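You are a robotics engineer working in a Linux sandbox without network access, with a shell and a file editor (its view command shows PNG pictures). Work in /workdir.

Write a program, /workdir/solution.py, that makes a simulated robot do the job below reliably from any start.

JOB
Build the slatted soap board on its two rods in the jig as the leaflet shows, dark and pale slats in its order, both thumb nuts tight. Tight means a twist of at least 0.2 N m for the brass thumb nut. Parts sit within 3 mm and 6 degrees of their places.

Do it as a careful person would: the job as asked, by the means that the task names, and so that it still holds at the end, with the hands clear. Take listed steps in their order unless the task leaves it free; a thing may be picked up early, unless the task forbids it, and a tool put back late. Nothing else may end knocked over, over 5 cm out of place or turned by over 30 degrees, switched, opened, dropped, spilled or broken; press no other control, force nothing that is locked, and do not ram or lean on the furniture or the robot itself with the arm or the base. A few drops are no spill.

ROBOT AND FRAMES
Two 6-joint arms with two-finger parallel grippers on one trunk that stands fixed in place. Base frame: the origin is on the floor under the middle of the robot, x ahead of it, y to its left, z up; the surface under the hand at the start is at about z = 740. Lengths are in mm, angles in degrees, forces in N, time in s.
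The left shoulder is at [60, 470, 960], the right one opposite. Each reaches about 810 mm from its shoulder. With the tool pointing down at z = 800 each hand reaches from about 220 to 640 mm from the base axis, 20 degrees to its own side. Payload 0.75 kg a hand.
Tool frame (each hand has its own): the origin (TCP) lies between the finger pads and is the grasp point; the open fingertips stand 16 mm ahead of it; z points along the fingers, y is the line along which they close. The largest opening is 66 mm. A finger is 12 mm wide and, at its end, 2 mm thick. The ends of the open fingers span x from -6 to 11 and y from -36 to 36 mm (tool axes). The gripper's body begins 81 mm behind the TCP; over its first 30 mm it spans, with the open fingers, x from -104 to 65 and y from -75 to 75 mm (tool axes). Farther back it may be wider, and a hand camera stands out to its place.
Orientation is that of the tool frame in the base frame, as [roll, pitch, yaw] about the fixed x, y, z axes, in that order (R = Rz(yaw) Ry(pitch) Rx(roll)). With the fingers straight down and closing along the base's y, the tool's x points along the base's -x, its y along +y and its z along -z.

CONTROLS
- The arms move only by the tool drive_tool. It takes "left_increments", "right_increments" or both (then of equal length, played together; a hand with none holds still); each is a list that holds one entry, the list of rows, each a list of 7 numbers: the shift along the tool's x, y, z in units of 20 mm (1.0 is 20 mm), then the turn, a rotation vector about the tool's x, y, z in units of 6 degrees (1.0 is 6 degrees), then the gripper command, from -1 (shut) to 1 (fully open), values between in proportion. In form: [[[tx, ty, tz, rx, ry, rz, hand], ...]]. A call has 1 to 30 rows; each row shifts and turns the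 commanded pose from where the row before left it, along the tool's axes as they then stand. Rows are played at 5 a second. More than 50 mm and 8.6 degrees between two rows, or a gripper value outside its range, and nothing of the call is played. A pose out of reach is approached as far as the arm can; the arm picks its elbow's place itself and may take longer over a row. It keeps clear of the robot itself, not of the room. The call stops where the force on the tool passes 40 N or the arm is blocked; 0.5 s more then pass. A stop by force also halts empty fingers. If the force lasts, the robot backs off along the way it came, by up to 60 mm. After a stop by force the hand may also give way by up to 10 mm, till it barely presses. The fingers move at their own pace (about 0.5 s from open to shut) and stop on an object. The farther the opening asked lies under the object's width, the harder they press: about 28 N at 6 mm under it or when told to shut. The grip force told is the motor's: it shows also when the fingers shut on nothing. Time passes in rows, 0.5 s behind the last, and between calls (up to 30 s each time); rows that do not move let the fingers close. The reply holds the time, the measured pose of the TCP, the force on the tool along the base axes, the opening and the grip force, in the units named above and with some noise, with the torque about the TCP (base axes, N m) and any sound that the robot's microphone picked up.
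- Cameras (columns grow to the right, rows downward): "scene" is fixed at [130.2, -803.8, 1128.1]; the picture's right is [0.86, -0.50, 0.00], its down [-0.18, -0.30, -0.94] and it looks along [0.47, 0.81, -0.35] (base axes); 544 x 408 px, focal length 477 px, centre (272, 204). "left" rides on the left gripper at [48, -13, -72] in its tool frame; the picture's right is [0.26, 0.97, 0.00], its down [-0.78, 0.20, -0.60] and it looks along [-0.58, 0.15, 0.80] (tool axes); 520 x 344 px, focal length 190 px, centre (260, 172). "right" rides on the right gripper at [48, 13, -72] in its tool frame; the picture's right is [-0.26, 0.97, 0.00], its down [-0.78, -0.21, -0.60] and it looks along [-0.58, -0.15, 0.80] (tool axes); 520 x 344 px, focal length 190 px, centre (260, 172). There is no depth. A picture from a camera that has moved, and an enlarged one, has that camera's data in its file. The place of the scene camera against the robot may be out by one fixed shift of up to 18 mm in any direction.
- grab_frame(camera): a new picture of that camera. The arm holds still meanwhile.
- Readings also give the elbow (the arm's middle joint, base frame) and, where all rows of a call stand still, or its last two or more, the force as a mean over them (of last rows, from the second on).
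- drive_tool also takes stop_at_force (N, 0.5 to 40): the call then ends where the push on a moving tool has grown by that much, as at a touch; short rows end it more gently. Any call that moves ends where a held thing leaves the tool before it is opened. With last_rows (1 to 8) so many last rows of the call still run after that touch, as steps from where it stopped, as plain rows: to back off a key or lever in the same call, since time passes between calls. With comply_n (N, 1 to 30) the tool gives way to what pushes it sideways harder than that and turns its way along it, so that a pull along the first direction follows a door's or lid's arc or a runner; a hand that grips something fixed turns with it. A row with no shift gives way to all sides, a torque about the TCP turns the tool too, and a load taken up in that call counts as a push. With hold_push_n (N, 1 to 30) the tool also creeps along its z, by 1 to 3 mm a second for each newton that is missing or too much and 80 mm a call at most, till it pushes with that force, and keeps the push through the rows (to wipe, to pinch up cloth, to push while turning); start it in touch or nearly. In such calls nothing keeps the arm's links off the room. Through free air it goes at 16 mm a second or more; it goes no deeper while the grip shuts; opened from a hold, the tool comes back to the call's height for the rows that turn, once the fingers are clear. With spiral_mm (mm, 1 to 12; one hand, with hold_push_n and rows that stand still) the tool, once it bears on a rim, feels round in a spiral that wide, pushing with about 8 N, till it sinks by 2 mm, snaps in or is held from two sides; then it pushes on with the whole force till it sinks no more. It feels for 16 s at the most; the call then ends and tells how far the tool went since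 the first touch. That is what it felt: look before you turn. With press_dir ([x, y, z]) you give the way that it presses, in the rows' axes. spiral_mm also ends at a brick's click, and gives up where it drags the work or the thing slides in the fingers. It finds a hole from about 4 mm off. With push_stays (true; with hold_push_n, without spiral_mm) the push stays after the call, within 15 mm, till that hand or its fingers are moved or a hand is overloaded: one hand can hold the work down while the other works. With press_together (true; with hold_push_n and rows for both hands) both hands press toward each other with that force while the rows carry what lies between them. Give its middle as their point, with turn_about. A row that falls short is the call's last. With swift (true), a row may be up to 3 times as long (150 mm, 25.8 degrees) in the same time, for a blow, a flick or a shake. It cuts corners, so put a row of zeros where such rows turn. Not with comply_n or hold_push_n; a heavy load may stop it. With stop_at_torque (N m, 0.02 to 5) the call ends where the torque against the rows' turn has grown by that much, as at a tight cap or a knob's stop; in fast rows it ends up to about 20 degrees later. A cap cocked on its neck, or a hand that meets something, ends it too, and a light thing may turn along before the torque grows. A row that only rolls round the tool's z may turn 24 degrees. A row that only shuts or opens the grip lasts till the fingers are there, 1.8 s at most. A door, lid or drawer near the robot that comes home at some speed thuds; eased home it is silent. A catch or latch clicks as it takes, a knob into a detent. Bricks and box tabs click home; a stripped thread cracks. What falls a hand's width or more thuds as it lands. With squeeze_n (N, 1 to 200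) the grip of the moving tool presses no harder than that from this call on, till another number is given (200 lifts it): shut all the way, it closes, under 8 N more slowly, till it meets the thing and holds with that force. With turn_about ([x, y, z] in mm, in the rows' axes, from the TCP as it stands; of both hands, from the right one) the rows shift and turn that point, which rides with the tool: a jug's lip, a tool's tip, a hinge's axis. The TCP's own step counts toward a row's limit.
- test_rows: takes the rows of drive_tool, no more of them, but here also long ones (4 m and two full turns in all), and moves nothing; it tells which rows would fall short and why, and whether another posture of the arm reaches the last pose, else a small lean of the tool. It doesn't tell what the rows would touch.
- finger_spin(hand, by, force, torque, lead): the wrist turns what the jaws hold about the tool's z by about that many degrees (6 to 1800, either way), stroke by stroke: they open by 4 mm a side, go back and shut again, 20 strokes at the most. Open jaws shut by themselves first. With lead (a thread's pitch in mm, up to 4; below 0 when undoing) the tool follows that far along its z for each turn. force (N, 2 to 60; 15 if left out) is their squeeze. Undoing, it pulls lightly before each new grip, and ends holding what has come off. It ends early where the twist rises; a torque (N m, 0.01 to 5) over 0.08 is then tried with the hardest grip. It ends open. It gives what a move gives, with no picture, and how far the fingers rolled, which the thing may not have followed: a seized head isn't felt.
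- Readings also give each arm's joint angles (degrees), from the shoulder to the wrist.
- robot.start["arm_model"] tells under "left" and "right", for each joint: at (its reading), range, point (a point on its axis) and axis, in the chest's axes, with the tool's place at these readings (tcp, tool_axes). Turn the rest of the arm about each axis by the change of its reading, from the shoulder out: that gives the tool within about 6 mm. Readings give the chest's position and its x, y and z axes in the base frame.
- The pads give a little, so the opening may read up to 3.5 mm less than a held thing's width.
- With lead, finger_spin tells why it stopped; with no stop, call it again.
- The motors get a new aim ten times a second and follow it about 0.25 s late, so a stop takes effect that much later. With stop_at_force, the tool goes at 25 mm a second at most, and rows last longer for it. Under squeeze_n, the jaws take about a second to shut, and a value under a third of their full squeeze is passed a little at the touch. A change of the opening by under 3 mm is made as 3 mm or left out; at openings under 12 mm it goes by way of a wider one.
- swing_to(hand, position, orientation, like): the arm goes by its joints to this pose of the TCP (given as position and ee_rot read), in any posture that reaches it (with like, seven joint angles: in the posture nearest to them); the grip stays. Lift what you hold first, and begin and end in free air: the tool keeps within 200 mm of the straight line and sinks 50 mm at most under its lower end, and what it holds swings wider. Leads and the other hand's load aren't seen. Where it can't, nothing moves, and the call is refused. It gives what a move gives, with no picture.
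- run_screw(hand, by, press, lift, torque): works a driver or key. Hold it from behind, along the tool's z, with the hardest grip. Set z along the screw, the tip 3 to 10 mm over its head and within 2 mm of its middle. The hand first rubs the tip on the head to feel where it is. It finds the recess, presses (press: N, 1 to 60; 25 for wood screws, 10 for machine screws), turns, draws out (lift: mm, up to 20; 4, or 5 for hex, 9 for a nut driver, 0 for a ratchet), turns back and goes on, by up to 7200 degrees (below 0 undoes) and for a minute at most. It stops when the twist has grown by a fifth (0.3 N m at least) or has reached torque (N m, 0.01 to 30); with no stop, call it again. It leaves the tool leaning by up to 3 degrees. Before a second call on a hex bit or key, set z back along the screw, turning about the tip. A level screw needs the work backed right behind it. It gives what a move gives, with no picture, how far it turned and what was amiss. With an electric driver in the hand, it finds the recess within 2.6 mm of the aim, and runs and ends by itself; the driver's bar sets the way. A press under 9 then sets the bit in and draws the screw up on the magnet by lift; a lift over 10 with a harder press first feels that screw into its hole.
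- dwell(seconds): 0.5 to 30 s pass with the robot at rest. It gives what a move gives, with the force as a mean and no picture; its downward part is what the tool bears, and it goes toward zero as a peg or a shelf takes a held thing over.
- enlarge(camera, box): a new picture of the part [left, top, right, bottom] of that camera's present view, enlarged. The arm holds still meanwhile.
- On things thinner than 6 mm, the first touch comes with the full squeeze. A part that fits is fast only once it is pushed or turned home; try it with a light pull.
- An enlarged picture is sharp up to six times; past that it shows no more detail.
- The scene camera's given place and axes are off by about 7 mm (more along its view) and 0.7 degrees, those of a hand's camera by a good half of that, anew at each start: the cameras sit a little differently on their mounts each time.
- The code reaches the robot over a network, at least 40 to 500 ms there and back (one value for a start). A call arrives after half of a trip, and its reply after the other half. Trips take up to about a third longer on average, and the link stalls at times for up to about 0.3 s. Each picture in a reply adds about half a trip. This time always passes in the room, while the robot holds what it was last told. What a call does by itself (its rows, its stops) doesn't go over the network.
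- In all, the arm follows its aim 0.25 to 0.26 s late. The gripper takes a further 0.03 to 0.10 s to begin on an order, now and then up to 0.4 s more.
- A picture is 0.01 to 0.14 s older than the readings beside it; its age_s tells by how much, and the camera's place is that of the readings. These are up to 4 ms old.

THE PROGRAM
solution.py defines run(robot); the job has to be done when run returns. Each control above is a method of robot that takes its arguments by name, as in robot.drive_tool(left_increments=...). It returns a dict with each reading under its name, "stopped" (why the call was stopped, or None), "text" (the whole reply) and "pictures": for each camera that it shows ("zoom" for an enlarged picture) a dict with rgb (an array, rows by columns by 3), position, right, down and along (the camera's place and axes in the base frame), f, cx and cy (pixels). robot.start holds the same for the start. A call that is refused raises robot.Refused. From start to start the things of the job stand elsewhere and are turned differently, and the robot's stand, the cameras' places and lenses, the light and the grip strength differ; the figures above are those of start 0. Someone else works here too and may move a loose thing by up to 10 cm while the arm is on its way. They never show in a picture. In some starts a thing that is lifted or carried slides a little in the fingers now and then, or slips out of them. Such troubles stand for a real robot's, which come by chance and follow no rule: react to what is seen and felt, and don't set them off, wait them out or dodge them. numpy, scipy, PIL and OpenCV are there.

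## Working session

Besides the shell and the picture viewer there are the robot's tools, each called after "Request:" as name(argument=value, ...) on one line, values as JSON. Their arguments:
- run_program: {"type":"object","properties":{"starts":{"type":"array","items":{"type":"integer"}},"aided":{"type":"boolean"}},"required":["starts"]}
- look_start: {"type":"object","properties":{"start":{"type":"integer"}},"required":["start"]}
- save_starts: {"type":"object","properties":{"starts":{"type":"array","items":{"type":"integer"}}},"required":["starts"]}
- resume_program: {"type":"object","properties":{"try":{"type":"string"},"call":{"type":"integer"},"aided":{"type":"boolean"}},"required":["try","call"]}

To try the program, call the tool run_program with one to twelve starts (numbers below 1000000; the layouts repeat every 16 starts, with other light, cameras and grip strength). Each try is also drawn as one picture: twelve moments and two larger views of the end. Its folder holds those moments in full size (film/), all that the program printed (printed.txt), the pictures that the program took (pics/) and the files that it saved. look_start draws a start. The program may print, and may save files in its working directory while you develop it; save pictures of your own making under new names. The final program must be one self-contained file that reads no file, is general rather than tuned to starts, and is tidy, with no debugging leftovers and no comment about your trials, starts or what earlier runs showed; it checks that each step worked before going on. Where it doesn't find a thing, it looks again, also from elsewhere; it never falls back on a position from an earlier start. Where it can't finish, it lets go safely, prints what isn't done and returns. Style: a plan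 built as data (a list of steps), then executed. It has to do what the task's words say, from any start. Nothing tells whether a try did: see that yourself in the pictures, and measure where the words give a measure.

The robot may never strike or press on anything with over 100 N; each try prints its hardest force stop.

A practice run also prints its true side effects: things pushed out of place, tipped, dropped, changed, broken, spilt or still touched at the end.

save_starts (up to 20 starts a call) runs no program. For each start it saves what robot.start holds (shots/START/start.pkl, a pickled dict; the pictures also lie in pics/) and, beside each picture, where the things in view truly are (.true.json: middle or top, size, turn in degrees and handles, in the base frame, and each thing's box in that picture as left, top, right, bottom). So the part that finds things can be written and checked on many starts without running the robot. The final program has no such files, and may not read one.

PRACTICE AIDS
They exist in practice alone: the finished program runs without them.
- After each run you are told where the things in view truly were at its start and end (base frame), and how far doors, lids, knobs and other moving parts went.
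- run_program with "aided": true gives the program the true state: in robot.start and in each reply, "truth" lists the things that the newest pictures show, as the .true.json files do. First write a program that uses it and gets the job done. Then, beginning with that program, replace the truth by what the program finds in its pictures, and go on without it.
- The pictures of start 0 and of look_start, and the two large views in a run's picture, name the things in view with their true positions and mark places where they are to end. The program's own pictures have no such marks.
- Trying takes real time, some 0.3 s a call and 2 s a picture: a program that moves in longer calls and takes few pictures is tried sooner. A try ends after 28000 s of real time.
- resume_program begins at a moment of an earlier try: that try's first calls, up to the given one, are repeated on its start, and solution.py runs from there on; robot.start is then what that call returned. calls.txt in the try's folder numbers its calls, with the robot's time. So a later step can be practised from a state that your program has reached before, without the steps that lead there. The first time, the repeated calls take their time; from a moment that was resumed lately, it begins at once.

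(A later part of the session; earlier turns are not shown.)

```bash
cd /workdir; cat src/40_parts.py; cat dev/f2.py dev/f3.py
```

```text
# ---------------------------------------------------------------------------------------------
# The parts and how they are found


def cylinder_edges(radius, low, high, eye, inner, outer, count=36, step=2.0):
    """Outline of a cylinder about the z axis, as seen from the eye."""
    rows, distance = [], np.hypot(eye[0], eye[1])
    for height, cap_shows in ((high, eye[2] > high), (low, eye[2] < low)):
        ring = edge_ring(height * Z, radius, inner, outer, count)
        rows.append(ring[(ring[:, 6:9] @ eye > radius) != cap_shows])
    if distance > 1.5 * radius:
        for side in (-1, 1):
            out = spin(2, side * np.degrees(np.arccos(radius / distance))) @ unit(eye * [1, 1, 0])
            rows.append(edge_line(radius * out + low * Z, radius * out + high * Z, out, inner,
                                  outer, step))
    return np.vstack(rows)


def hole_edges(centre, radius, around, within=ANY, count=16):
    ring = edge_ring(centre, radius, around, within, count)
    ring[:, 6:9] *= -1
    return ring


def spacer_edges(eye, close):
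    """Outline of a spacer and, in a close view, the rim of its face and both ends of its bore."""
    radius, half = ROUND["spacer"]
    if not close:
        return cylinder_edges(radius, -half, half, eye, DULL, ANY)
    face = half * np.sign(eye[2]) * Z
    rim, bore = edge_ring(face, radius, GREY, ANY, 36), hole_edges(-0.86 * face, 3.75, ANY, BRIGHTER)
    rays = (eye - bore[:, :3]) / (eye[2] - bore[:, 2:3])
    through = np.linalg.norm((bore[:, :3] + 1.72 * face[2] * rays)[:, :2], axis=1) < 3.2
    rows = [cylinder_edges(radius, -half, half, eye, GREY, ANY), rim[rim[:, 6:9] @ eye > radius]]
    if abs(unit(eye)[2]) > 0.4:
        rows += [hole_edges(face, 4.55, GREY, DARKER, 24), bore[through]]
    return np.vstack(rows)


def box_corners(half):
    return np.array([[x, y, z] for x in (-1, 1) for y in (-1, 1) for z in (-1, 1)]) * half


@dataclass(eq=False)
class Part:
    """A part.  Its z runs through its holes, its x along a slat or the handle."""
    kind: str                       # "spacer", "nut", "slat" or "handle"
    frame: np.ndarray
    shade: str = ""                 # of a slat: "dark" or "pale"
    awkward: bool = False           # whether it was last found to lie badly for the hands

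    @property
    def centre(self):
        return self.frame[:3, 3]

    @property
    def width(self):
        return 2 * HALF_WIDTH[self.kind]

    def own_holes(self):
        """The lower ends of the holes, in the part's own frame."""
        places = [0.0] if self.kind in ROUND else [-HOLE_AT, HOLE_AT]
        return np.array([[x, 0.0, UNDERSIDE[self.kind]] for x in places])

    def holes(self):
        return carry(self.frame, self.own_holes())

    def own_edges(self, eye, focal=0.0):
        """Edges seen from the eye, in the part's own frame."""
        close = focal > 2 * np.linalg.norm(eye)
        if self.kind == "spacer":
            return spacer_edges(eye, close)
        if self.kind == "nut":
            radius, half = ROUND["nut"]
            if close and abs(unit(eye)[2]) > 0.4:
                return edge_ring(half * np.sign(eye[2]) * Z, NUT_FACE, NOT_TEAL, ANY, 60)
            return cylinder_edges(radius - 0.4, NUT_COLLAR - half, half, eye, WOOD, NOT_WOOD)
        if self.kind == "slat":
            rows = [box_outline(-SLAT, SLAT, eye, WARM, ANY, (2, 3), 3, 4, False),
                    box_outline(-SLAT, SLAT, eye, WARM, ANY, (0, 1), 2, 1.5, False)]
            return np.vstack(rows + [hole_edges([side * HOLE_AT, 0, SLAT[2]], HOLE_RADIUS, WARM, DARKER,
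                                                32 if close else 12) for side in (-1, 1)])
        rows = []
        for side in (-1, 1):
            y, foot = side * HANDLE_HALF_WIDTH, HANDLE_LINE[-1]
            sink = HANDLE_THICK * (side * eye[1] > HANDLE_HALF_WIDTH)
            for a, b in zip(HANDLE_LINE, HANDLE_LINE[1:]):
                rows.append(edge_line([a[0], y, a[1] - sink], [b[0], y, b[1] - sink], side * Y,
                                      NOT_TEAL, ANY, 3.0))
            sink = HANDLE_THICK * (side * eye[0] > foot[0])
            rows.append(edge_line(*([side * foot[0], y, foot[1] - sink] for y in (-7, 7)),
                                  side * X, NOT_TEAL, ANY, 1.2))
            rows.append(hole_edges([side * HOLE_AT, 0, HANDLE_THICK], HOLE_RADIUS, NOT_TEAL))
        return np.vstack(rows)

    def own_boxes(self):
        """Boxes that fill the part, each a frame and half sizes, in the part's own frame."""
        if self.kind == "slat":
            return [(pose(), SLAT)]
        if self.kind in ROUND:
            return [(pose(), np.array(ROUND[self.kind])[[0, 0, 1]])]
        boxes = []
        for a, b in zip(HANDLE_LINE, HANDLE_LINE[1:]):
            (x, z), (run, rise) = (a + b) / 2, b - a
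            boxes.append((pose([x, 0, z], spin(1, -np.degrees(np.arctan2(rise, run))))
                          @ pose(-HANDLE_THICK / 2 * Z),
                          np.array([np.hypot(run, rise) / 2, HANDLE_HALF_WIDTH, HANDLE_THICK / 2])))
        return boxes

    def boxes(self):
        return [(self.frame @ frame, half) for frame, half in self.own_boxes()]

    def outline(self, picture, margin=0):
        if self.kind in ROUND:
            radius, half = ROUND[self.kind]
            rims = [edge_ring(z * Z, radius, ANY, ANY, 16)[:, :3] for z in (-half, half)]
            return picture.outline(carry(self.frame, np.vstack(rims)), margin)
        return boxes_outline(picture, self.boxes(), margin)


def boxes_outline(picture, boxes, margin=0):
    mask = np.zeros_like(picture.hidden)
    for frame, half in boxes:
        mask |= picture.outline(carry(frame, box_corners(half)), margin)
    return mask


def fit_part(part, pictures, cover, tries=3):
    """The part's best pose near its given one, and the share of its edges that then fit.

    cover is the covariance of its shift along, and its turn about, its own axes.
    """
    def observe(step):
        frame = part.frame @ nudged(pose(), step)
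        return [Sight(picture, picture.visible(edges_in(frame, part.own_edges(carry(
            inverse(frame), picture.camera[:3, 3]), picture.f))), frame[:3, 3],
            np.kron(np.eye(2), part.frame[:3, :3]), worth=60) for picture in pictures]

    step, _, counts = best_fit(np.zeros(6), cover, observe, tries=tries)
    fitting, total = counts.sum(0)
    return part.frame @ nudged(pose(), step), fitting / max(total, 20)


def find_tip(picture, near):
    """Where a picture shows the bright flat end of a rod, about a point; None if it does not."""
    span = np.arange(-40, 41) * 0.15
    centres, score = near + np.dstack(np.meshgrid(span, span, [0.0], indexing="ij")), 0.0
    for out in edge_ring(0 * Z, 1.0, ANY, ANY, 16)[:, :3]:
        inner, outer = (picture.sample(picture.project(centres + radius * out)).mean(-1)
                        for radius in (1.5, 2.3))
        score = score + np.tanh((inner - outer) / 30) / 16
    score *= picture.shows(picture.project(centres))
    best = centres[np.unravel_index(score.argmax(), score.shape)]
    weight = np.maximum(score - 0.8 * score.max(), 0) * (np.linalg.norm(centres - best, axis=-1) < 1)
    return np.tensordot(weight / weight.sum(), centres, 2) if score.max() > 0.45 else None


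def mat_border(point):
    """How far a point lies outside the mat (below 0 inside), and the way out from there."""
    middle, corner = (MAT_LOW + MAT_HIGH) / 2, 12.0
    beyond = np.abs(point[:2] - middle) - (MAT_HIGH - MAT_LOW) / 2 + corner
    out = np.maximum(beyond, 0) if beyond.max() > 0 else 1.0 * (beyond == beyond.max())
    return (np.linalg.norm(np.maximum(beyond, 0)) + min(beyond.max(), 0) - corner,
            np.r_[unit(out * np.sign(point[:2] - middle)), 0])


def resting_poses(part, doubt):
    """Ways in which a part can rest about where it is: pairs of a pose and its spread."""
    outside, out = mat_border(part.centre)
    if part.kind in ROUND:
        radius, half = ROUND[part.kind]
        ways = [(MAT_Z, 0, 1.0)] if outside < 5 else []
        if outside > -4:
            ways += [(TABLE_Z, 0, 1.0), (TABLE_Z, 33, 9.0), (TABLE_Z, 90, 6.0)]
        poses = []
        for level, lean, play in ways:
            height = level + radius * np.sin(np.radians(lean)) + half * np.cos(np.radians(lean))
            axes = spin(2, np.degrees(np.arctan2(out[1], out[0]))) @ spin(1, lean)
            poses.append((pose([*part.centre[:2], height], axes), [doubt] * 3 + [play, play, 0.1]))
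        return poses
    along = unit(part.frame[:3, 0] * [1, 1, 0])
    axes = np.column_stack([along, np.cross(Z, along), Z])
    lift = SLAT[2] if part.kind == "slat" else 0.0
    poses = [(pose([*part.centre[:2], MAT_Z + lift], axes), [doubt, doubt, 0.7, 0.5, 0.2, doubt / 2])]
    if part.kind == "slat" and outside > -6:
        poses = (poses if outside < 6 else []) + [
            (pose([*part.centre[:2], TABLE_Z + lift], axes), [doubt, doubt, 0.7, 0.5, 0.2, doubt / 2]),
            (pose([*part.centre[:2], MAT_Z + lift - 3], axes), [doubt, doubt, 2.5, 12, 1.5, doubt / 2])]
    return poses


def settle_part(part, pictures, doubt):
    """Fits a lying part to the pictures in each way that it can rest; returns the share that fits."""
    fits = []
    for k, (frame, spread) in enumerate(resting_poses(part, doubt)):
        cover = np.diag(np.square(spread))
        if part.kind in ROUND:
            cover[:3, :3] = frame[:3, :3].T @ np.diag([doubt, doubt, 0.7]) ** 2 @ frame[:3, :3]
        frame, share = fit_part(Part(part.kind, frame), pictures, cover)
        fits.append((share - 0.02 * k, frame))
    share, part.frame = max(fits, key=lambda fit: fit[0])
    return share


class Floor:
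    """Maps of the mat and its surroundings, as the pictures show them on a level plane."""

    CELL, BORDER, LEVEL = 2.0, 130.0, MAT_Z + 10.0

    def __init__(self, pictures):
        axes = [np.arange(low - self.BORDER, high + self.BORDER, self.CELL)
                for low, high in zip(MAT_LOW, MAT_HIGH)]
        self.grid = np.stack(np.meshgrid(*axes, indexing="ij"), -1)
        points = np.dstack([self.grid, np.full(self.grid.shape[:2], self.LEVEL)])
        self.views = []
        for picture in pictures:
            pixels, steep = picture.project(points), unit(picture.camera[:3, 3] - points)[..., 2]
            seen = picture.shows(pixels) & (picture.local(points)[..., 2] > 30) & (steep > 0.5)
            self.views.append((picture, pixels, colour_classes(picture.sample(pixels)),
                               (seen * steep ** 4).astype(np.float32)))

    def explain(self, boxes):
        """Leaves what shows these boxes out of all later maps."""
        for picture, pixels, _, weight in self.views:
            weight *= picture.sample(pixels, boxes_outline(picture, boxes, 1)) == 0

    def share(self, colour, margin):
        """How far each place up to a margin outside the mat shows a class of colours."""
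        total = sum(classes[..., colour] * weight for _, _, classes, weight in self.views)
        inside = np.all((self.grid > MAT_LOW - margin) & (self.grid < MAT_HIGH + margin), -1)
        return total * inside / (sum(view[3] for view in self.views) + np.float32(0.01))

    def best_strip(self, share, length, width):
        """Score and pose of the strip that best covers a colour and has none of it beside it."""
        small = cv2.resize(share, None, fx=0.5, fy=0.5, interpolation=cv2.INTER_AREA)
        size, best = int(np.hypot(*small.shape)), (0.0, None)
        cells, middle = np.array([length, width]) / (2 * self.CELL), np.array(small.shape) / 2 - 0.5
        for heading in np.arange(0, 180, 2.5):
            axes = spin(2, heading)
            place = np.column_stack([axes[:2, :2], middle - axes[:2, :2] @ [size / 2, size / 2]])
            turned = cv2.warpAffine(small, place[::-1], (size, size),
                                    flags=cv2.INTER_LINEAR | cv2.WARP_INVERSE_MAP)
            inner, wider = (cv2.blur(turned, tuple(int(n) | 1 for n in cells + more))
                            for more in ((0, -1), (6, 7)))
            _, score, _, peak = cv2.minMaxLoc(1.5 * inner - wider)
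            if score > best[0]:
                index = 2 * (place @ [*peak, 1]) + 0.5
                best = (score, pose([*(self.grid[0, 0] + self.CELL * index), MAT_Z], axes))
        return best

    def discs(self, share, radius):
        """Places where a disc covers a colour and has none of it around it, best first."""
        away = self.CELL * np.hypot(*np.mgrid[-11:12, -11:12])
        inner, ring = away < radius - 1.5, (away > radius + 5) & (away < radius + 10)
        score = cv2.filter2D(share, -1, (inner / inner.sum() - ring / ring.sum()).astype(np.float32))
        peaks = (score > 0.4) & (score >= cv2.dilate(score, np.ones((9, 9))))
        return self.grid[peaks][np.argsort(-score[peaks])]


def best_views(part, pictures, count=2):
    """The pictures that show most of a part, and from nearest."""
    def merit(picture):
        points = carry(part.frame, part.own_edges(300 * Z)[:, :3])
        return (np.mean(picture.shows(picture.project(points))) ** 2 * picture.f
                / np.linalg.norm(part.centre - picture.camera[:3, 3]) ** 2)

    return sorted(pictures, key=merit, reverse=True)[:count]


def slat_shade(part, pictures):
    """Dark or pale, by the colour of the slat's top."""
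    points = carry(part.frame, [[x, 0, SLAT[2]] for x in range(-85, 86, 5)])
    colours = np.vstack([picture.sample(picture.project(points)[None])[0][
        picture.shows(picture.project(points))] for picture in pictures])
    return "dark" if np.median(chroma(colours)[0]) > 0.22 else "pale"


def find_parts(pictures, fixed):
    """All loose parts that the pictures show; fixed holds the boxes of the jig and its stack."""
    floor, parts = Floor(pictures), []
    floor.explain(fixed)

    def confirm(part, doubt):
        views = best_views(part, pictures)
        if (settle_part(part, views, doubt) > 0.45
                and all(np.linalg.norm(part.centre - other.centre) > 14 for other in parts)):
            part.shade = slat_shade(part, views) if part.kind == "slat" else ""
            parts.append(part)
        floor.explain(part.boxes())

    for kind, colour, margin, size, most in (("slat", WOOD, 100, 2 * SLAT[:2], 7),
                                             ("handle", NOT_TEAL, -6, (214, 18), 2)):
        for _ in range(most):
            score, frame = floor.best_strip(floor.share(colour, margin), *size)
            if score < 0.4:
                break
            confirm(Part(kind, frame), 5.0)
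    for kind, colour in (("nut", WOOD), ("spacer", DULL)):
        radius, half = ROUND[kind]
        for place in floor.discs(floor.share(colour, 38), radius):
            confirm(Part(kind, pose([*place, MAT_Z + half])), 2.5)
    return parts
from dry import *
for n in map(int,sys.argv[1:]):
  F=Fake(n); R=m.Logged(F); c=m.Cell(R); c.loose=with_nuts(n)
  seats=m.assembly()
  for p in c.loose:
    G={h:m.grasps(c,a,p) for h,a in c.arms.items()}; st=m.grasp_styles(p.kind)[0]
    A=sorted(G['left']+G['right'],key=lambda g:g[2])
    if len(A)<60 or A[0][2]>1.5:
        print(n,p.kind,p.centre.round(),'lean %.0f'%angle_between(p.frame[:3,2],Z),len(A),[(round(np.degrees(np.arcsin(st[j][0,2]))),(f@st[j])[:2,2].round(2).tolist(),float(round(co,1)),o) for f,j,co,o in A[:2]],flush=True)
from dry import *
np.set_printoptions(precision=1,suppress=True,linewidth=170)
rng=np.random.default_rng(0)
for n,xy in ((0,(38,-83)),(1,(40,-7)),(4,(41,23)),(7,(43,54)),(10,(45,4)),(11,(42,-71)),(9,(54,53))):
  F=Fake(n); R=m.Logged(F); c=m.Cell(R); c.loose=with_nuts(n)
  p=min(c.loose,key=lambda p:np.linalg.norm(p.centre[:2]-xy)); N=40000
  for h,a in c.arms.items():
    hd=rng.uniform(0,360,N); tilt=rng.uniform(-55,55,N); rise=rng.uniform(0,4,N); more=rng.uniform(0,3,N); roll=rng.uniform(-8,8,N)*(rng.random(N)<.5)
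    s=np.sin(np.radians(tilt)); z=m.UNDERSIDE[p.kind]+m.FINGER_GAP[p.kind]+rise+4.75*abs(s)
    T=pose(p.centre,spin(2,hd))@pose(np.column_stack([4.4*s+more*np.sign(s),0*s,z]),spin(0,roll)@leaning(0,tilt))@pose(-PINCH)
    ok=np.isfinite(m.rough_effort(a,T[:,None])); idx=np.flatnonzero(ok); B=c.obstacles(a,[p],alone=True)
    g=m.hand_gaps(h,T[idx],p.width+8,B); idx=idx[g>0]; g=g[g>0]
    up=np.min([m.hand_gaps(h,m.drawn_back(T[idx],d),p.width+8,B) for d in (10,30)],0) if len(idx) else g
    up90=m.hand_gaps(h,m.drawn_back(T[idx],90),p.width+8,B)
    g2=np.minimum(g,up); print(n,p.kind,xy,h,len(idx),(g2>.5).sum(),(g2>1.5).sum(),((g2>1.5)&(up90>4)).sum())
    for i in np.argsort(-g2)[:3]:
        k=idx[i]; print('     gap %.1f up %.1f %.1f head %.0f tilt %.0f rise %.1f more %.1f roll %.0f'%(g[i],up[i],up90[i],hd[k],tilt[k],rise[k],more[k],roll[k]),'effort %.1f'%m.rough_effort(a,T[k][None,None])[0])
```

```bash
cd /workdir; cat src/20_vision.py src/30_calibration.py
```

```text
# ---------------------------------------------------------------------------------------------
# Pictures and edges

(ANY, TEAL, NOT_TEAL, WOOD, NOT_WOOD, LIGHT, BLACK, NOT_BLACK, BARE, DULL, GREY, WARM,
 DARKER, BRIGHTER) = range(14)
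MAT_COLOUR = np.array([123.0, 156.0, 156.0])


def chroma(rgb):
    """Red and blue against green, on a log scale, and the brightness."""
    rgb = rgb + 6.0
    return np.log(rgb[..., 0] / rgb[..., 1]), np.log(rgb[..., 2] / rgb[..., 1]), rgb.mean(-1)


def colour_classes(rgb):
    """For each colour, whether it belongs to each of the classes above (last axis)."""
    red, blue, level = chroma(rgb)
    teal = (red < -0.125) & (level > 30)
    wood = (red - blue > 0.31) & (red > -0.06)
    plain = ~teal & ~wood
    black = plain & (level < 100)
    return np.stack([level > 0, teal, ~teal, wood, ~wood, plain & (level > 95), black, ~black,
                     plain & (level > 55), plain & (level < 135), plain,
                     wood | ((level > 190) & (red - blue > 0.05)), level > 0, level > 0], -1)


def white_balance(data):
    """Gains that give the mat its usual colour in a camera's pictures."""
    rgb = cv2.blur(np.asarray(data["rgb"], np.float32), (5, 5))
    red, blue, level = chroma(rgb)
    teal = (red < -0.11) & (np.abs(blue) < 0.12) & (level > 70)
    return MAT_COLOUR / np.percentile(rgb[teal], 60, axis=0) if teal.sum() > 500 else np.ones(3)


class Picture:
    """One picture; `camera` is the best known pose of its camera in the jig's frame."""

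    def __init__(self, data, hand=None, gains=1.0):
        self.hand = hand
        self.rgb = cv2.GaussianBlur(np.asarray(data["rgb"] * gains, np.float32), (0, 0), 0.6)
        self.f, self.centre = float(data["f"]), np.array([data["cx"], data["cy"]], float)
        u, _, v = np.linalg.svd(np.column_stack([data["right"], data["down"], data["along"]]))
        self.told = pose(data["position"], u @ v)
        self.camera = self.told
        self.hidden = np.zeros(self.rgb.shape[:2], np.uint8)
        self.size = np.array(self.rgb.shape[1::-1])

    def local(self, points):
        return (np.asarray(points, float) - self.camera[:3, 3]) @ self.camera[:3, :3]

    def project(self, points):
        local = self.local(points)
        return self.centre + self.f * local[..., :2] / np.maximum(local[..., 2:], 1.0)

    def on_level(self, pixels, height):
        """Where the rays of the pixels meet a level plane."""
        flat = (np.asarray(pixels, float) - self.centre) / self.f
        rays = np.concatenate([flat, np.ones_like(flat[..., :1])], -1) @ self.camera[:3, :3].T
        reach = (height - self.camera[2, 3]) / np.minimum(rays[..., 2:], -1e-3)
        return self.camera[:3, 3] + rays * reach

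    def sample(self, pixels, image=None):
        grid = np.clip(pixels - 0.5, -5, 5000).astype(np.float32)
        image = self.rgb if image is None else image
        return cv2.remap(image, grid[..., 0], grid[..., 1], cv2.INTER_LINEAR,
                         borderMode=cv2.BORDER_REPLICATE)

    def shows(self, pixels, border=3):
        """Whether pixels lie in the picture and not behind the hand or its load."""
        inside = np.all((pixels > border) & (pixels < self.size - border), -1)
        index = np.clip(pixels, 0, self.size - 1).astype(int)
        return inside & (self.hidden[index[..., 1], index[..., 0]] == 0)

    def visible(self, edges):
        return edges[self.shows(self.project(edges[:, :3]))]

    def outline(self, points, margin=0):
        """Mask of the convex outline of the points."""
        mask = np.zeros_like(self.hidden)
        points = points[self.local(points)[:, 2] > 3]
        if len(points) > 2:
            hull = cv2.convexHull(np.clip(self.project(points) - 0.5, -2e4, 2e4)
                                  .round().astype(np.int32))
            cv2.fillConvexPoly(mask, hull, 1)
            if margin:
                cv2.polylines(mask, [hull], True, 1, 2 * int(margin) + 1)
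        return mask


def edge_line(a, b, outward, inner, outer, step=5.0):
    """Samples of a straight edge.  A row holds point, tangent, outward way and two classes."""
    a, b = np.asarray(a, float), np.asarray(b, float)
    count = max(2, int(np.linalg.norm(b - a) / step))
    rows = np.empty((count, 11))
    rows[:, :3] = a + (b - a) * ((np.arange(count) + 0.5) / count)[:, None]
    rows[:, 3:6], rows[:, 6:9], rows[:, 9:] = unit(b - a), outward, (inner, outer)
    return rows


def edge_ring(centre, radius, inner, outer, count=40):
    """Samples of a circle about the z axis."""
    angle = np.arange(count) * 2 * np.pi / count
    radial = np.column_stack([np.cos(angle), np.sin(angle), 0 * angle])
    return np.column_stack([centre + radius * radial, np.cross(Z, radial), radial,
                            np.tile((inner, outer), (count, 1))])


def edges_in(frame, edges):
    out = edges.copy()
    out[:, :3] = carry(frame, edges[:, :3])
    out[:, 3:6], out[:, 6:9] = edges[:, 3:6] @ frame[:3, :3].T, edges[:, 6:9] @ frame[:3, :3].T
    return out


def box_outline(low, high, eye, inner, outer, sides=range(4), inset=2.0, step=5.0, near=True):
    """The level edges of an upright box that bound it as seen from the eye."""
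    rows = []
    for side in sides:
        axis, other, top = side // 2, 1 - side // 2, side % 2
        outward = np.eye(3)[axis] * (1 if top else -1)
        a, b = np.zeros(3), np.zeros(3)
        a[axis] = b[axis] = (high if top else low)[axis]
        a[other], b[other] = low[other] + inset, high[other] - inset
        facing = (eye - a) @ outward > 0
        a[2] = b[2] = low[2] if facing and near else high[2]
        if not facing:
            rows.append(edge_line(a, b, outward, inner, outer, step))
        elif near:
            rows.append(edge_line(a, b, outward, inner, outer, step))
        else:
            rows.append(edge_line(a, b, outward, inner, ANY, step))
    return np.vstack(rows)


def edge_normals(picture, edges):
    """Where the edge samples should show, with their tangents and outward normals there."""
    points = edges[:, :3]
    pixels = picture.project(points)
    tangent = unit(picture.project(points + 0.1 * edges[:, 3:6]) - pixels)
    normal = tangent[:, ::-1] * [-1, 1]
    outward = picture.project(points + 0.1 * edges[:, 6:9]) - pixels
    return pixels, tangent, normal * np.sign(np.sum(outward * normal, 1))[:, None]


def edge_offsets(picture, edges, reach):
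    """Pixels from each sample to the step in colour across it; NaN where there is none."""
    pixels, tangent, normal = edge_normals(picture, edges)
    each, reach = np.arange(len(edges)), reach[:, None]
    steps = np.arange(-int(2 * reach.max()) - 6, int(2 * reach.max()) + 7) / 2
    lines = pixels[:, None] + normal[:, None] * steps[:, None]
    colours = sum(picture.sample(lines + side * tangent[:, None]) for side in (-1, 0, 1)) / 3
    slope = np.pad(np.linalg.norm(colours[:, 2:] - colours[:, :-2], axis=-1), ((0, 0), (1, 1)))
    classes = colour_classes(colours)
    inner, outer = (classes[each, :, edges[:, k].astype(int)] for k in (9, 10))
    sense = 1.0 * (edges[:, 10:] == BRIGHTER) - (edges[:, 10:] == DARKER)
    rise = np.mean(colours[:, 10:] - colours[:, :-10], -1)
    peak = np.zeros(slope.shape, bool)
    peak[:, 5:-5] = (inner[:, :-10] & outer[:, 10:] & (sense * rise >= 0) & (slope[:, 5:-5] > 7)
                     & (slope[:, 5:-5] >= slope[:, 4:-6]) & (slope[:, 5:-5] >= slope[:, 6:-4]))
    score = (peak & (np.abs(steps) <= reach)) * np.sqrt(slope) * np.exp(-(steps / reach) ** 2)
    best = np.clip(score.argmax(1), 1, len(steps) - 2)
    before, at, after = (slope[each, best + k] for k in (-1, 0, 1))
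    offset = steps[best] + 0.25 * (before - after) / np.minimum(before - 2 * at + after, -1e-6)
    return np.where(score.max(1) > 0, offset, np.nan)


def edge_slopes(picture, edges, pivot):
    """Pixels that each sample moves along its normal for a shift and a turn about the pivot."""
    normal, local = edge_normals(picture, edges)[2], picture.local(edges[:, :3])
    depth = np.maximum(local[:, 2:], 1.0)
    slope = np.hstack([normal / depth, -np.sum(normal * local[:, :2], 1)[:, None] / depth ** 2])
    slope = picture.f * slope @ picture.camera[:3, :3].T
    return np.hstack([slope, np.radians(np.cross(edges[:, :3] - pivot, slope))])


@dataclass
class Sight:
    """Edges of one rigid thing in one picture, and how the unknowns of a fit move them."""
    picture: Picture
    edges: np.ndarray
    pivot: np.ndarray
    motion: np.ndarray              # shift and turn about the pivot for each unknown
    worth: float = 40.0             # the samples count as so many independent ones at most
    mistakable: float = np.inf      # mm to the next edge that looks alike


def fit_edges(prior, cover, observe, guess=None, rounds=7):
    """Unknowns that bring the edges given by observe(unknowns) onto those in the pictures.

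    Returns the unknowns, their covariance and, for each sight, how many samples fit of how many.
    """
    state, doubt = (prior.copy(), cover) if guess is None else (guess, cover / 4)
    known = np.linalg.inv(cover)
    for _ in range(rounds):
        rows, counts = [np.zeros((0, len(prior) + 3))], []
        for sight in observe(state):
            picture, edges = sight.picture, sight.edges
            edges = edges[picture.local(edges[:, :3])[:, 2] > 15]
            slopes = edge_slopes(picture, edges, sight.pivot) @ sight.motion
            spread = np.sqrt(np.sum(slopes @ doubt * slopes, 1))
            sure = spread * picture.local(edges[:, :3])[:, 2] / picture.f < sight.mistakable / 3
            total, edges, slopes, spread = len(edges), edges[sure], slopes[sure], spread[sure]
            if not len(edges):
                counts.append((0, total))
                continue
            grain = np.sqrt(max(picture.f / 200, 1))
            offsets = edge_offsets(picture, edges, np.minimum(2.5 * spread + 2 * grain, 45))
            found = np.column_stack([slopes, offsets, 0.6 * (spread + grain), np.full(
                len(edges), min(1, sight.worth / len(edges)) / grain ** 2)])
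            rows.append(found[np.isfinite(offsets)])
            counts.append((int(np.sum(np.abs(offsets) < 1.2 * grain)), total))
        rows = np.vstack(rows)
        slopes, offsets, scale, share = rows[:, :-3], *rows[:, -3:].T
        step, information = np.zeros(len(prior)), known
        for widening in (3, 2, 1.5, 1, 1):
            weight = share / 0.3 / (1 + ((offsets - slopes @ step) / scale / widening) ** 2) ** 2
            information = known + slopes.T @ (slopes * (weight / np.maximum(scale, 1) ** 2)[:, None])
            step = np.linalg.solve(information, known @ (prior - state)
                                   + slopes.T @ (weight / np.maximum(scale, 1) ** 2 * offsets))
        state = state + step
        doubt = 0.3 * doubt + 0.7 * np.linalg.inv(information)
    return state, np.linalg.inv(information), np.array(counts)


def best_fit(prior, cover, observe, good=0.8, tries=6):
    """Like fit_edges, but from several starting points if too few of the samples fit."""
    fits, chance = [], np.random.default_rng(1)
    for k in range(tries):
        guess = prior + np.linalg.cholesky(cover) @ chance.normal(size=len(prior)) if k else None
        state, left, counts = fit_edges(prior, cover, observe, guess)
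        strain = (state - prior) @ np.linalg.solve(cover, state - prior)
        fits.append((counts[:, 0].sum() - strain, state, left, counts))
        if counts[:, 0].sum() >= good * counts[:, 1].sum():
            break
    return max(fits, key=lambda fit: fit[0])[1:]


# ---------------------------------------------------------------------------------------------
# Calibration

# Sections of one finger in the tool's frame: z, lowest and highest x, inner and outer face.
FINGER = np.array([[16.0, -1.06, 8.43, 0.0, 2.8], [-20.0, -14.1, 16.1, 3.6, 17.5],
                   [-44.0, -28.0, 29.0, 0.0, 22.0], [-78.0, -21.0, 21.0, -3.0, 22.0]])


def finger_corners(opening, side, sections):
    return np.array([[x, side * (opening / 2 + y), z] for z, *span in FINGER[sections]
                     for y in span[2:] for x in span[:2]])


def finger_edges(eye, opening, side):
    """Outline of a fingertip as seen from the eye, in the tool's frame."""
    corners = finger_corners(opening, side, [0, 1])
    view = unit(corners.mean(0) - eye)
    flat = (corners - eye) / ((corners - eye) @ view)[:, None]
    flat = flat @ np.column_stack([unit(np.cross(view, X)), unit(np.cross(view, Y))])
    hull = cv2.convexHull((1000 * flat).astype(np.float32), returnPoints=False).ravel()
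    rows = []
    for a, b in zip(hull, np.roll(hull, -1)):
        if min(a, b) < 4 and (max(a, b) > 3 or a % 2 != b % 2):
            outward = np.cross(corners[b] - corners[a], corners[a] - eye)
            outward = unit(outward * np.sign(outward @ (corners[a] - corners.mean(0))))
            rows.append(edge_line(corners[a], corners[b], outward, BLACK, NOT_BLACK,
                                  0.9 if max(a, b) < 4 else 1.6)[1:-1])
    return np.vstack(rows)


def mat_edges(eye):
    return box_outline(np.r_[MAT_LOW, TABLE_Z], np.r_[MAT_HIGH, MAT_Z], eye, TEAL, BARE,
                       inset=16.0)


def jig_edges(eye):
    rails, stops = np.array([*RAIL, 0]), np.array([STOP[0], STOP[2], 0])
    return np.vstack([
        box_outline(MAT_Z * Z - rails, JIG_TOP * Z + rails, eye, LIGHT, TEAL, (0, 1), 3, 4, False),
        box_outline(MAT_Z * Z - stops, JIG_TOP * Z + stops, eye, LIGHT, TEAL, (2, 3), 3, 2, False)])


def locate_mat(pictures):
    """Rough place of the jig in the base frame: where the mat best covers what is teal."""
    cell, low = 5.0, np.array([-100.0, -1000.0])
    grid = np.stack(np.meshgrid(np.arange(260), np.arange(400), indexing="ij"), -1) * cell + low
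    votes = np.zeros(grid.shape[:2], np.float32)
    for picture in pictures:
        points = np.dstack([grid, np.full(votes.shape, MAT_Z)])
        pixels = picture.project(points)
        classes = colour_classes(picture.sample(pixels))
        seen = picture.shows(pixels) & (picture.local(points)[..., 2] > 50)
        votes += seen * (classes[..., TEAL] - 0.5 * classes[..., LIGHT])
    size = ((MAT_HIGH - MAT_LOW) / cell).astype(int)
    score = cv2.boxFilter(votes, -1, (int(size[1]), int(size[0])), borderType=cv2.BORDER_CONSTANT)
    return grid[np.unravel_index(score.argmax(), score.shape)] - (MAT_LOW + MAT_HIGH) / 2


class Calibration:
    """Kalman filter for the jig's place and for what the arms' readings do not show.

    The state holds the jig's x, y, z and heading and then, for each arm, six values each for the
    joints' offsets, their give under weight, their wander with posture and the camera's mount.
    """

    OFFSET, GIVE, WANDER, MOUNT = range(4)
    SPREAD = np.array([[0.9, 1.3, 1.3, 2.5, 2.5, 2.5], [0.001, 0.1, 0.2, 0.5, 0.5, 0.001],
                       [0.08, 0.12, 0.12, 0.25, 0.25, 0.25], [4.0, 4.0, 4.0, 0.35, 0.35, 0.35]])
    WANDER_SPAN = 60.0

    def __init__(self, start):
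        self.gains = {name: white_balance(data) for name, data in start["pictures"].items()}
        pictures = {name: Picture(data, gains=self.gains[name])
                    for name, data in start["pictures"].items()}
        self.posture = {hand: read_joints(hand, start) for hand in SHOULDER}
        self.lens = {hand: inverse(forward(hand, q)) @ pictures[hand].told
                     for hand, q in self.posture.items()}
        self.state = np.r_[locate_mat(pictures.values()), np.zeros(50)]
        self.cover = np.diag(np.r_[15.0, 15.0, 0.5, 0.3, np.tile(self.SPREAD.ravel(), 2)] ** 2)

    @staticmethod
    def span(hand, kind):
        return np.arange(6) + 4 + 6 * kind + (24 if hand == "right" else 0)

    def jig(self):
        return pose(self.state[:3], spin(2, self.state[3]))

    def kept(self, hand, q):
        """Share of the last seen wander that still holds at a posture."""
        away = np.linalg.norm(q - self.posture[hand], axis=-1, keepdims=True)
        return np.exp(-np.nan_to_num(away) / self.WANDER_SPAN)

    def bias(self, hand, q):
        offset, give, wander = (self.state[self.span(hand, kind)] for kind in range(3))
        return offset + give * gravity_torque(hand, q) + wander * self.kept(hand, q)

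    def tool(self, hand, q):
        """True pose of the tool at read joint angles."""
        return inverse(self.jig()) @ forward(hand, q + self.bias(hand, q))

    def joints(self, hand, tool, near, alike):
        """Read joint angles at which the tool truly has a pose."""
        q = backward(hand, self.jig() @ tool, near, alike)
        return q - self.bias(hand, q - self.bias(hand, q))

    def mount(self, hand):
        return nudged(self.lens[hand], self.state[self.span(hand, self.MOUNT)])

    def jacobian(self, hand, q, point):
        """Shift of a point that rides on the hand, and its turn, for one degree of each joint."""
        matrix = jacobian(hand, q + self.bias(hand, q), carry(self.jig(), point))
        return np.kron(np.eye(2), self.jig()[:3, :3].T) @ matrix

    def camera_motion(self, hand, q):
        """How the state moves the camera: against the jig, and against its own fingers."""
        tool = self.tool(hand, q)
        eye = carry(tool, self.mount(hand)[:3, 3])
        own = np.zeros((6, len(self.state)))
        own[:, self.span(hand, self.MOUNT)] = np.kron(np.eye(2), tool[:3, :3])
        whole, joints = own.copy(), self.jacobian(hand, q, eye)
        whole[:, self.span(hand, self.OFFSET)] = whole[:, self.span(hand, self.WANDER)] = joints
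        whole[:, self.span(hand, self.GIVE)] = joints * gravity_torque(hand, q)
        whole[:3, :3] = -self.jig()[:3, :3].T
        whole[:, 3] = -np.r_[np.radians(np.cross(Z, eye)), Z]
        return whole, own

    def wander(self, hand, q):
        """Lets the wander fade and grow uncertain for the way from the last picture."""
        kept, span = 0.98 * self.kept(hand, q)[0], self.span(hand, self.WANDER)
        self.state[span] *= kept
        self.cover[span] *= kept
        self.cover[:, span] *= kept
        self.cover[span, span] += (1 - kept ** 2) * self.SPREAD[self.WANDER] ** 2
        self.posture[hand] = q

    def absorb(self, picture, q, opening, landmarks, cover_up):
        """Learns from a hand camera's picture and sets the picture's camera.

        landmarks(eye) gives edges of the workplace, each with the distance to a like one;
        cover_up(picture) gives the mask of things that stand before them.
        """
        hand = picture.hand
        q = refine_joints(hand, q, picture.told @ inverse(self.lens[hand]), 0.01, 0.3)
        self.wander(hand, q)

        def observe(state):
            self.state = state
            picture.tool = self.tool(hand, q)
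            picture.camera = picture.tool @ self.mount(hand)
            eye, (whole, own) = picture.camera[:3, 3], self.camera_motion(hand, q)
            picture.hidden[:] = 0
            tips = picture.visible(edges_in(picture.tool, np.vstack(
                [finger_edges(self.mount(hand)[:3, 3], opening, side) for side in (-1, 1)])))
            for side in (-1, 1):
                for k in range(len(FINGER) - 1):
                    corners = carry(picture.tool, finger_corners(opening, side, [k, k + 1]))
                    picture.hidden |= picture.outline(corners, 2 + 5 * k)
            fingers = picture.hidden.copy()
            picture.hidden |= cover_up(picture)
            sights = [Sight(picture, picture.visible(edges), eye, -whole, mistakable=apart)
                      for edges, apart in landmarks(eye)]
            picture.hidden = fingers
            return sights + [Sight(picture, tips, eye, -own, worth=15 * (opening > 30))]

        state, self.cover, counts = best_fit(self.state, self.cover, observe)
        observe(state)
        picture.q, picture.counts = q, counts

    def pin(self, picture, seen, true):
        """Learns from the last picture showing a known point where another should show."""
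        cross, eye = edge_ring(true, 0.0, ANY, ANY, 4)[:2], picture.camera[:3, 3]
        slopes = edge_slopes(picture, cross, eye) @ -self.camera_motion(picture.hand, picture.q)[0]
        miss = edge_normals(picture, cross)[2] @ (picture.project(seen) - picture.project(true))
        gain = self.cover @ slopes.T @ np.linalg.inv(slopes @ self.cover @ slopes.T + 0.3 * np.eye(2))
        self.state, self.cover = self.state + gain @ miss, self.cover - gain @ slopes @ self.cover
        picture.camera = self.tool(picture.hand, picture.q) @ self.mount(picture.hand)
```

```bash
cd /workdir/dev; cat ed.py mk.py full.py logrobot.py dry.py; sed -n 1,60p fake.py
```

```text
import glob
def _f(k): return glob.glob(f'/workdir/src/{k}*.py')[0]
def rep(k,*pairs):
    p=_f(k); s=open(p).read()
    for a,b in zip(pairs[::2],pairs[1::2]):
        if a not in s: print('NOT FOUND in',k,':',a[:70]); continue
        s=s.replace(a,b)
    open(p,'w').write(s)
def between(k,a,b,new):
    p=_f(k); s=open(p).read(); i=s.index(a); j=s.index(b,i+1) if b else len(s)
    open(p,'w').write(s[:i]+new+s[j:])
import glob,sys
def build(extra=()):
    return ''.join(open(f).read() for f in sorted(glob.glob('/workdir/src/[0-9]*.py')))+''.join(open(f).read() for f in extra)
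if __name__=='__main__':
    open('/workdir/dev/S.py','w').write(build())
    open('/workdir/solution.py','w').write(build(sys.argv[1:]))

_run=run
_co=carry_out
import os
FIRST=[0]
def carry_out(cell,step):
    k=[s is step for s in PLAN].index(True)
    if k>=FIRST[0]: checkpoint(cell,str(k))
    say('STEP',k,step.text); return _co(cell,step)
_cp=checkpoint
def checkpoint(c,name,*more):
    _register(); R=c.robot; c.robot=None
    pickle.dump((c,more,None,R.n),open(f'ck_{name}.pkl','wb')); c.robot=R; LOG.append(f'CK {name} call {R.n}')
    if not os.path.exists('start.pkl'): pickle.dump(R.start,open('start.pkl','wb'))
LOG=[]
def say(*a): LOG.append(' '.join(['%.0f #%d'%(CUR[0].t,CUR[0].n),*map(str,a)]))
_print=print
def print(*a): say('!!',*a); _print('%.0f'%CUR[0].t,*a)
_sv=Cell.survey
def _survey(self):
    _sv(self); n=[sum(p.kind==k for p in self.loose) for k in('slat','handle','nut','spacer')]
    say('survey',n,[(p.kind[:2]+p.shade[:1],*p.centre.round().astype(int).tolist()) for p in self.loose])
Cell.survey=_survey
_sp=settle_part
def settle_part(part,pictures,doubt):
    s=_sp(part,pictures,doubt)
    if any(p.f>300 for p in pictures): say('  close fit',part.kind,'%.2f'%s,part.centre.round(1),'lean %.0f'%angle_between(part.frame[:3,2],Z))
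    return s
_ra=rests_at
LAST=[None]
_fp2=fit_part
def fit_part(*a,**k):
    LAST[0]=_fp2(*a,**k); return LAST[0]
def rests_at(cell,part,hands):
    ok=_ra(cell,part,hands); f,s=LAST[0]; say('  rests',part.kind,ok,'%.2f'%s,(carry(f,part.own_holes())-part.holes()).round(1).tolist()); return ok
_tw=twist
def twist(arm,path):
    a,s=_tw(arm,path); r=arm.cell.reply
    say('  twist %.0f'%a,s,r['stopped'],'F',r[arm.hand+'_contact_force'],'T',r[arm.hand+'_wrist_torque'],'open',arm.opening,'off',(arm.tool()-arm.tool(path[-1]))[:3,3].round(1)); return a,s
_sh=shift
def shift(cell,move): say('  shift to',move.course[-1][:3,3].round()); _sh(cell,move)
_ps=plan_strokes
def plan_strokes(*a):
    m=_ps(*a); say('  strokes',m.arm.hand,'%.0f'%angle_between(m.course[0,:3,0],m.course[-1,:3,0]),'tilt %.0f'%np.degrees(np.arcsin(m.style[0,2]))); return m
def job(R):
    _run(R)
def run(robot):
    R=Logged(robot)
    try: job(R)
    except Exception: print(traceback.format_exc()[-900:])
    for n,(name,k,r) in enumerate(R.log):
        for line in r.get('text','').split('\n'):
            if any(w in line for w in('thud','crack','sound','click')) : print('call',n+1,line[:150])
    R.save(); pickle.dump((BAND,PICS),open('band.pkl','wb')); open('log.txt','w').write('\n'.join(LOG)+'\n')


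import pickle, time, traceback
np.set_printoptions(precision=2, suppress=True, linewidth=170)
class Logged:
    def __init__(s, robot):
        s.r=robot; s.start=robot.start; s.Refused=robot.Refused; s.log=[]; s.n=0; s.t=0; s.truth=None; s.notes=[]
    def __getattr__(s, name):
        def f(**k):
            s.n+=1
            r=getattr(s.r,name)(**k); s.t=r.get('time_s',s.t); s.truth=r.get('truth',s.truth)
            s.log.append((name,k,{a:b for a,b in r.items() if a not in('pictures',)}))
            return r
        return f
    def save(s): pickle.dump((s.log,s.notes),open('log.pkl','wb'))
BAND=[]
_lb=Arm.learn_band
def _learn(self,goal,way):
    BAND.append((self.hand,goal.copy(),way.copy(),self.q.copy(),self.aim(goal,way),self.load.kind if self.load else None)); _lb(self,goal,way)
Arm.learn_band=_learn
PICS=[]
_it=Cell.interpret
def _interp(self,hand,data):
    p=_it(self,hand,data); a=self.arms[hand]
    PICS.append(dict(n=self.robot.n,hand=hand,camera=p.camera.copy(),tool=p.tool.copy(),q=p.q.copy(),opening=a.opening,counts=p.counts,state=self.calibration.state.copy(),load=(a.load.kind,a.grip.copy()) if a.load else None,gains=self.calibration.gains[hand]))
    return p
Cell.interpret=_interp
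def guarded(job):
    def run(robot):
        R=Logged(robot)
        try: job(R)
        except Exception: print(traceback.format_exc()[-900:])
        R.save(); pickle.dump((BAND,PICS),open('band.pkl','wb')); print('end t',R.t,'calls',R.n)
    return run
VERBOSE=True
CUR=[None]
def say(*a):
    if VERBOSE: print('%.0f'%CUR[0].t,*a)
import sys,types
def _register():
    m=types.ModuleType(__name__); m.__dict__.update(globals()); sys.modules[__name__]=m
def checkpoint(c,name,*more):
    _register()
    R=c.robot; c.robot=None
    pickle.dump((c,more,R.start,R.n),open(f'ck_{name}.pkl','wb')); c.robot=R; print('CK',name,'call',R.n,'t',R.t)
def restore(R,path):
    _register()
    c,more,start,n=pickle.load(open(path,'rb')); R.start=start; R.n=n; c.robot=R; return (c,*more)
def scene_box(c,point,zoom=6):
    p=Picture(c.robot.start['pictures']['scene']); x=p.project(carry(c.calibration.jig(),point)); size=np.round(p.size/zoom)
    lo=np.clip(np.round(x-size/2),0,p.size-size); return [int(v) for v in (*lo,*(lo+size))]
_init=Logged.__init__
def _init2(s,robot): _init(s,robot); CUR[0]=s
Logged.__init__=_init2
_mg=measure_grip
def measure_grip(arm,pictures):
    f=arm.load.frame.copy(); _mg(arm,pictures); d=inverse(f)@arm.load.frame
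    say('  grip',arm.load.kind,'%.2f'%SHARE[0],d[:3,3].round(1),turn_of(d[:3,:3]).round(1),'holes',np.round([h-tip_under(h) for h in arm.load.holes()],1).tolist())
SHARE=[0]
_fp=fit_part
def fit_part(*a,**k):
    f,s=_fp(*a,**k); SHARE[0]=s; return f,s
_st=Arm.settle
def _settle(self,goal,point,tol,*a,**k):
    n=CUR[0].n; _st(self,goal,point,tol,*a,**k); say('  settle',CUR[0].n-n,(carry(self.tool(),point)-carry(goal,point)).round(1))
Arm.settle=_settle
_pin=Calibration.pin
def _pin2(self,picture,seen,true): say('  pin',picture.hand,(seen-true)[:2].round(1)); _pin(self,picture,seen,true)
Calibration.pin=_pin2
_take=take
def take(cell,move):
    c0=move.part.centre.copy(); t=np.degrees(np.arctan2(move.style[0,2],-move.style[2,2]))
    say('take',move.part.kind,move.arm.hand,c0.round(),'tilt %.0f cost %.1f'%(t,move.cost)); _take(cell,move); say('  held %.1f'%move.arm.opening,(move.part.centre-c0).round(1))
import sys,importlib.util,os,time
from fake import *
sp=importlib.util.spec_from_file_location('sol','/workdir/solution.py'); m=importlib.util.module_from_spec(sp); sys.modules['sol']=m; sp.loader.exec_module(m)
import ov,tcal
def true_parts(n):
    off=np.r_[np.add([528,-100],tcal.SHIFT[n%16]),0]; out=[]
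    for t in ov.truth(n):
        k={'slat s':'spacer','brass ':'nut','steel ':'handle'}.get(t['name'][:6],'slat'); c=t['centre']-off-[0,0,15*(k=='handle')]
        if k in ROUND: o=mat_border(c)[1]; Rm=spin(2,np.degrees(np.arctan2(o[1],o[0])))@spin(1,t['tilt'])
        else: Rm=spin(2,t['yaw'])@spin(0,-t['tilt'])
        out.append(m.Part(k,pose(c,Rm),t['name'][:4] if k=='slat' else ''))
    return out
def with_nuts(n):
    P=true_parts(n); f=f'/workdir/runs/007_start{n%16}/log.pkl'
    P=[p for p in P if p.kind!='nut']
    if os.path.exists(f): return P+[m.Part(k,fr,sh) for k,sh,fr in pickle.load(open(f,'rb'))[1][0][1] if k=='nut']
    return P+[m.Part('nut',pose([x,y,755.])) for x,y in ((-20,-345),(70,-200))]
if __name__=='__main__':
  os.makedirs('/tmp/dry',exist_ok=True); os.chdir('/tmp/dry'); tk=m.take; tw=m._tw; tt=m.turn_tight
  m.checkpoint=lambda *a:None
  for n in map(int,sys.argv[1:]):
    F=Fake(n); P=with_nuts(n); N=[0]; m.LOG.clear(); t0=time.time()
    def take(c,mv): F.width=mv.part.width-1; tk(c,mv)
    def twist(arm,path):
        N[0]+=1; return tw(arm,path)[0],N[0]>4
    def turn_tight(*a): N[0]=0; tt(*a)
    m._tw=twist; m.turn_tight=turn_tight
    m.take=take; m.find_parts=lambda *a:P; m._sp=lambda *a:1.; m._fp=lambda p,*a,**k:(p.frame,1.); m.run(F)
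    os.rename('log.txt',f'log{n}.txt'); print('start',n,'t',F.t,'cpu',time.time()-t0)
    for l in m.LOG:
        if 'strokes' in l or 'shift' in l or ('take' in l and not ' tilt 38 ' in l and ' spacer' in l): print('   ',l)
"""kinematic stand-in robot for dry runs: no physics, pictures are blank"""
import numpy as np,pickle
from S import *
class Fake:
    class Refused(Exception): pass
    def __init__(s,n):
        s.start=pickle.load(open(f'/workdir/shots/{n}/start.pkl','rb')); s.q={h:read_joints(h,s.start) for h in SHOULDER}; s.cmd={h:forward(h,s.q[h]) for h in s.q}; s.op={h:66. for h in s.q}; s.t=0
        s.lens={h:inverse(s.cmd[h])@Picture(s.start['pictures'][h]).told for h in s.q}; s.block=None
    def held(s,h): return s.width
    width=0
    def reply(s):
        r={'stopped':None,'time_s':round(s.t,1),'text':''}
        for h,q in s.q.items():
            T=forward(h,q); r[h+'_position']=T[:3,3]; r[h+'_ee_rot']=Rotation.from_matrix(T[:3,:3]).as_euler('xyz',degrees=True); r[h+'_opening']=s.op[h]; r[h+'_contact_force']=[0,0,0]; r[h+'_wrist_torque']=[0,0,0]; r[h+'_joint angles']=np.insert(q*JOINT_SIGN[h],2,0)
        return r
    def step(s,h):
        c=backward(h,s.cmd[h],s.q[h]); assert np.isfinite(c).all(),'unreachable'
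        mid=c+Arm.SAG*gravity_torque(h,c); F=Arm.FRICTION+Arm.LOADED*np.abs(gravity_torque(h,c)); s.q[h]=np.clip(s.q[h],mid-F,mid+F)
    def swing_to(s,hand,position,orientation,like):
        s.cmd[hand]=pose(position,Rotation.from_euler('xyz',orientation,degrees=True).as_matrix()); s.step(hand); s.t+=1.5; return s.reply()
    def drive_tool(s,**k):
        for h in s.q:
            for r in k.get(h+'_increments',[[]])[0]:
                r=np.array(r); s.cmd[h]=s.cmd[h]@pose(r[:3]*20,turn(r[3:6]*6)); s.step(h); s.t+=.2; s.op[h]=max((r[6]+1)*33,s.held(h))
        s.t+=.8; return s.reply()
    def grab_frame(s,camera):
        if camera=='scene': return {'pictures':{},'stopped':None}
        C=forward(camera,s.q[camera])@s.lens[camera]; d=dict(s.start['pictures'][camera]); s.t+=.5
        d.update(rgb=np.full_like(d['rgb'],128),position=C[:3,3],right=C[:3,0],down=C[:3,1],along=C[:3,2]); return {'pictures':{camera:d,'zoom':d},'stopped':None}
    def enlarge(s,camera,box): return s.grab_frame(camera)
```

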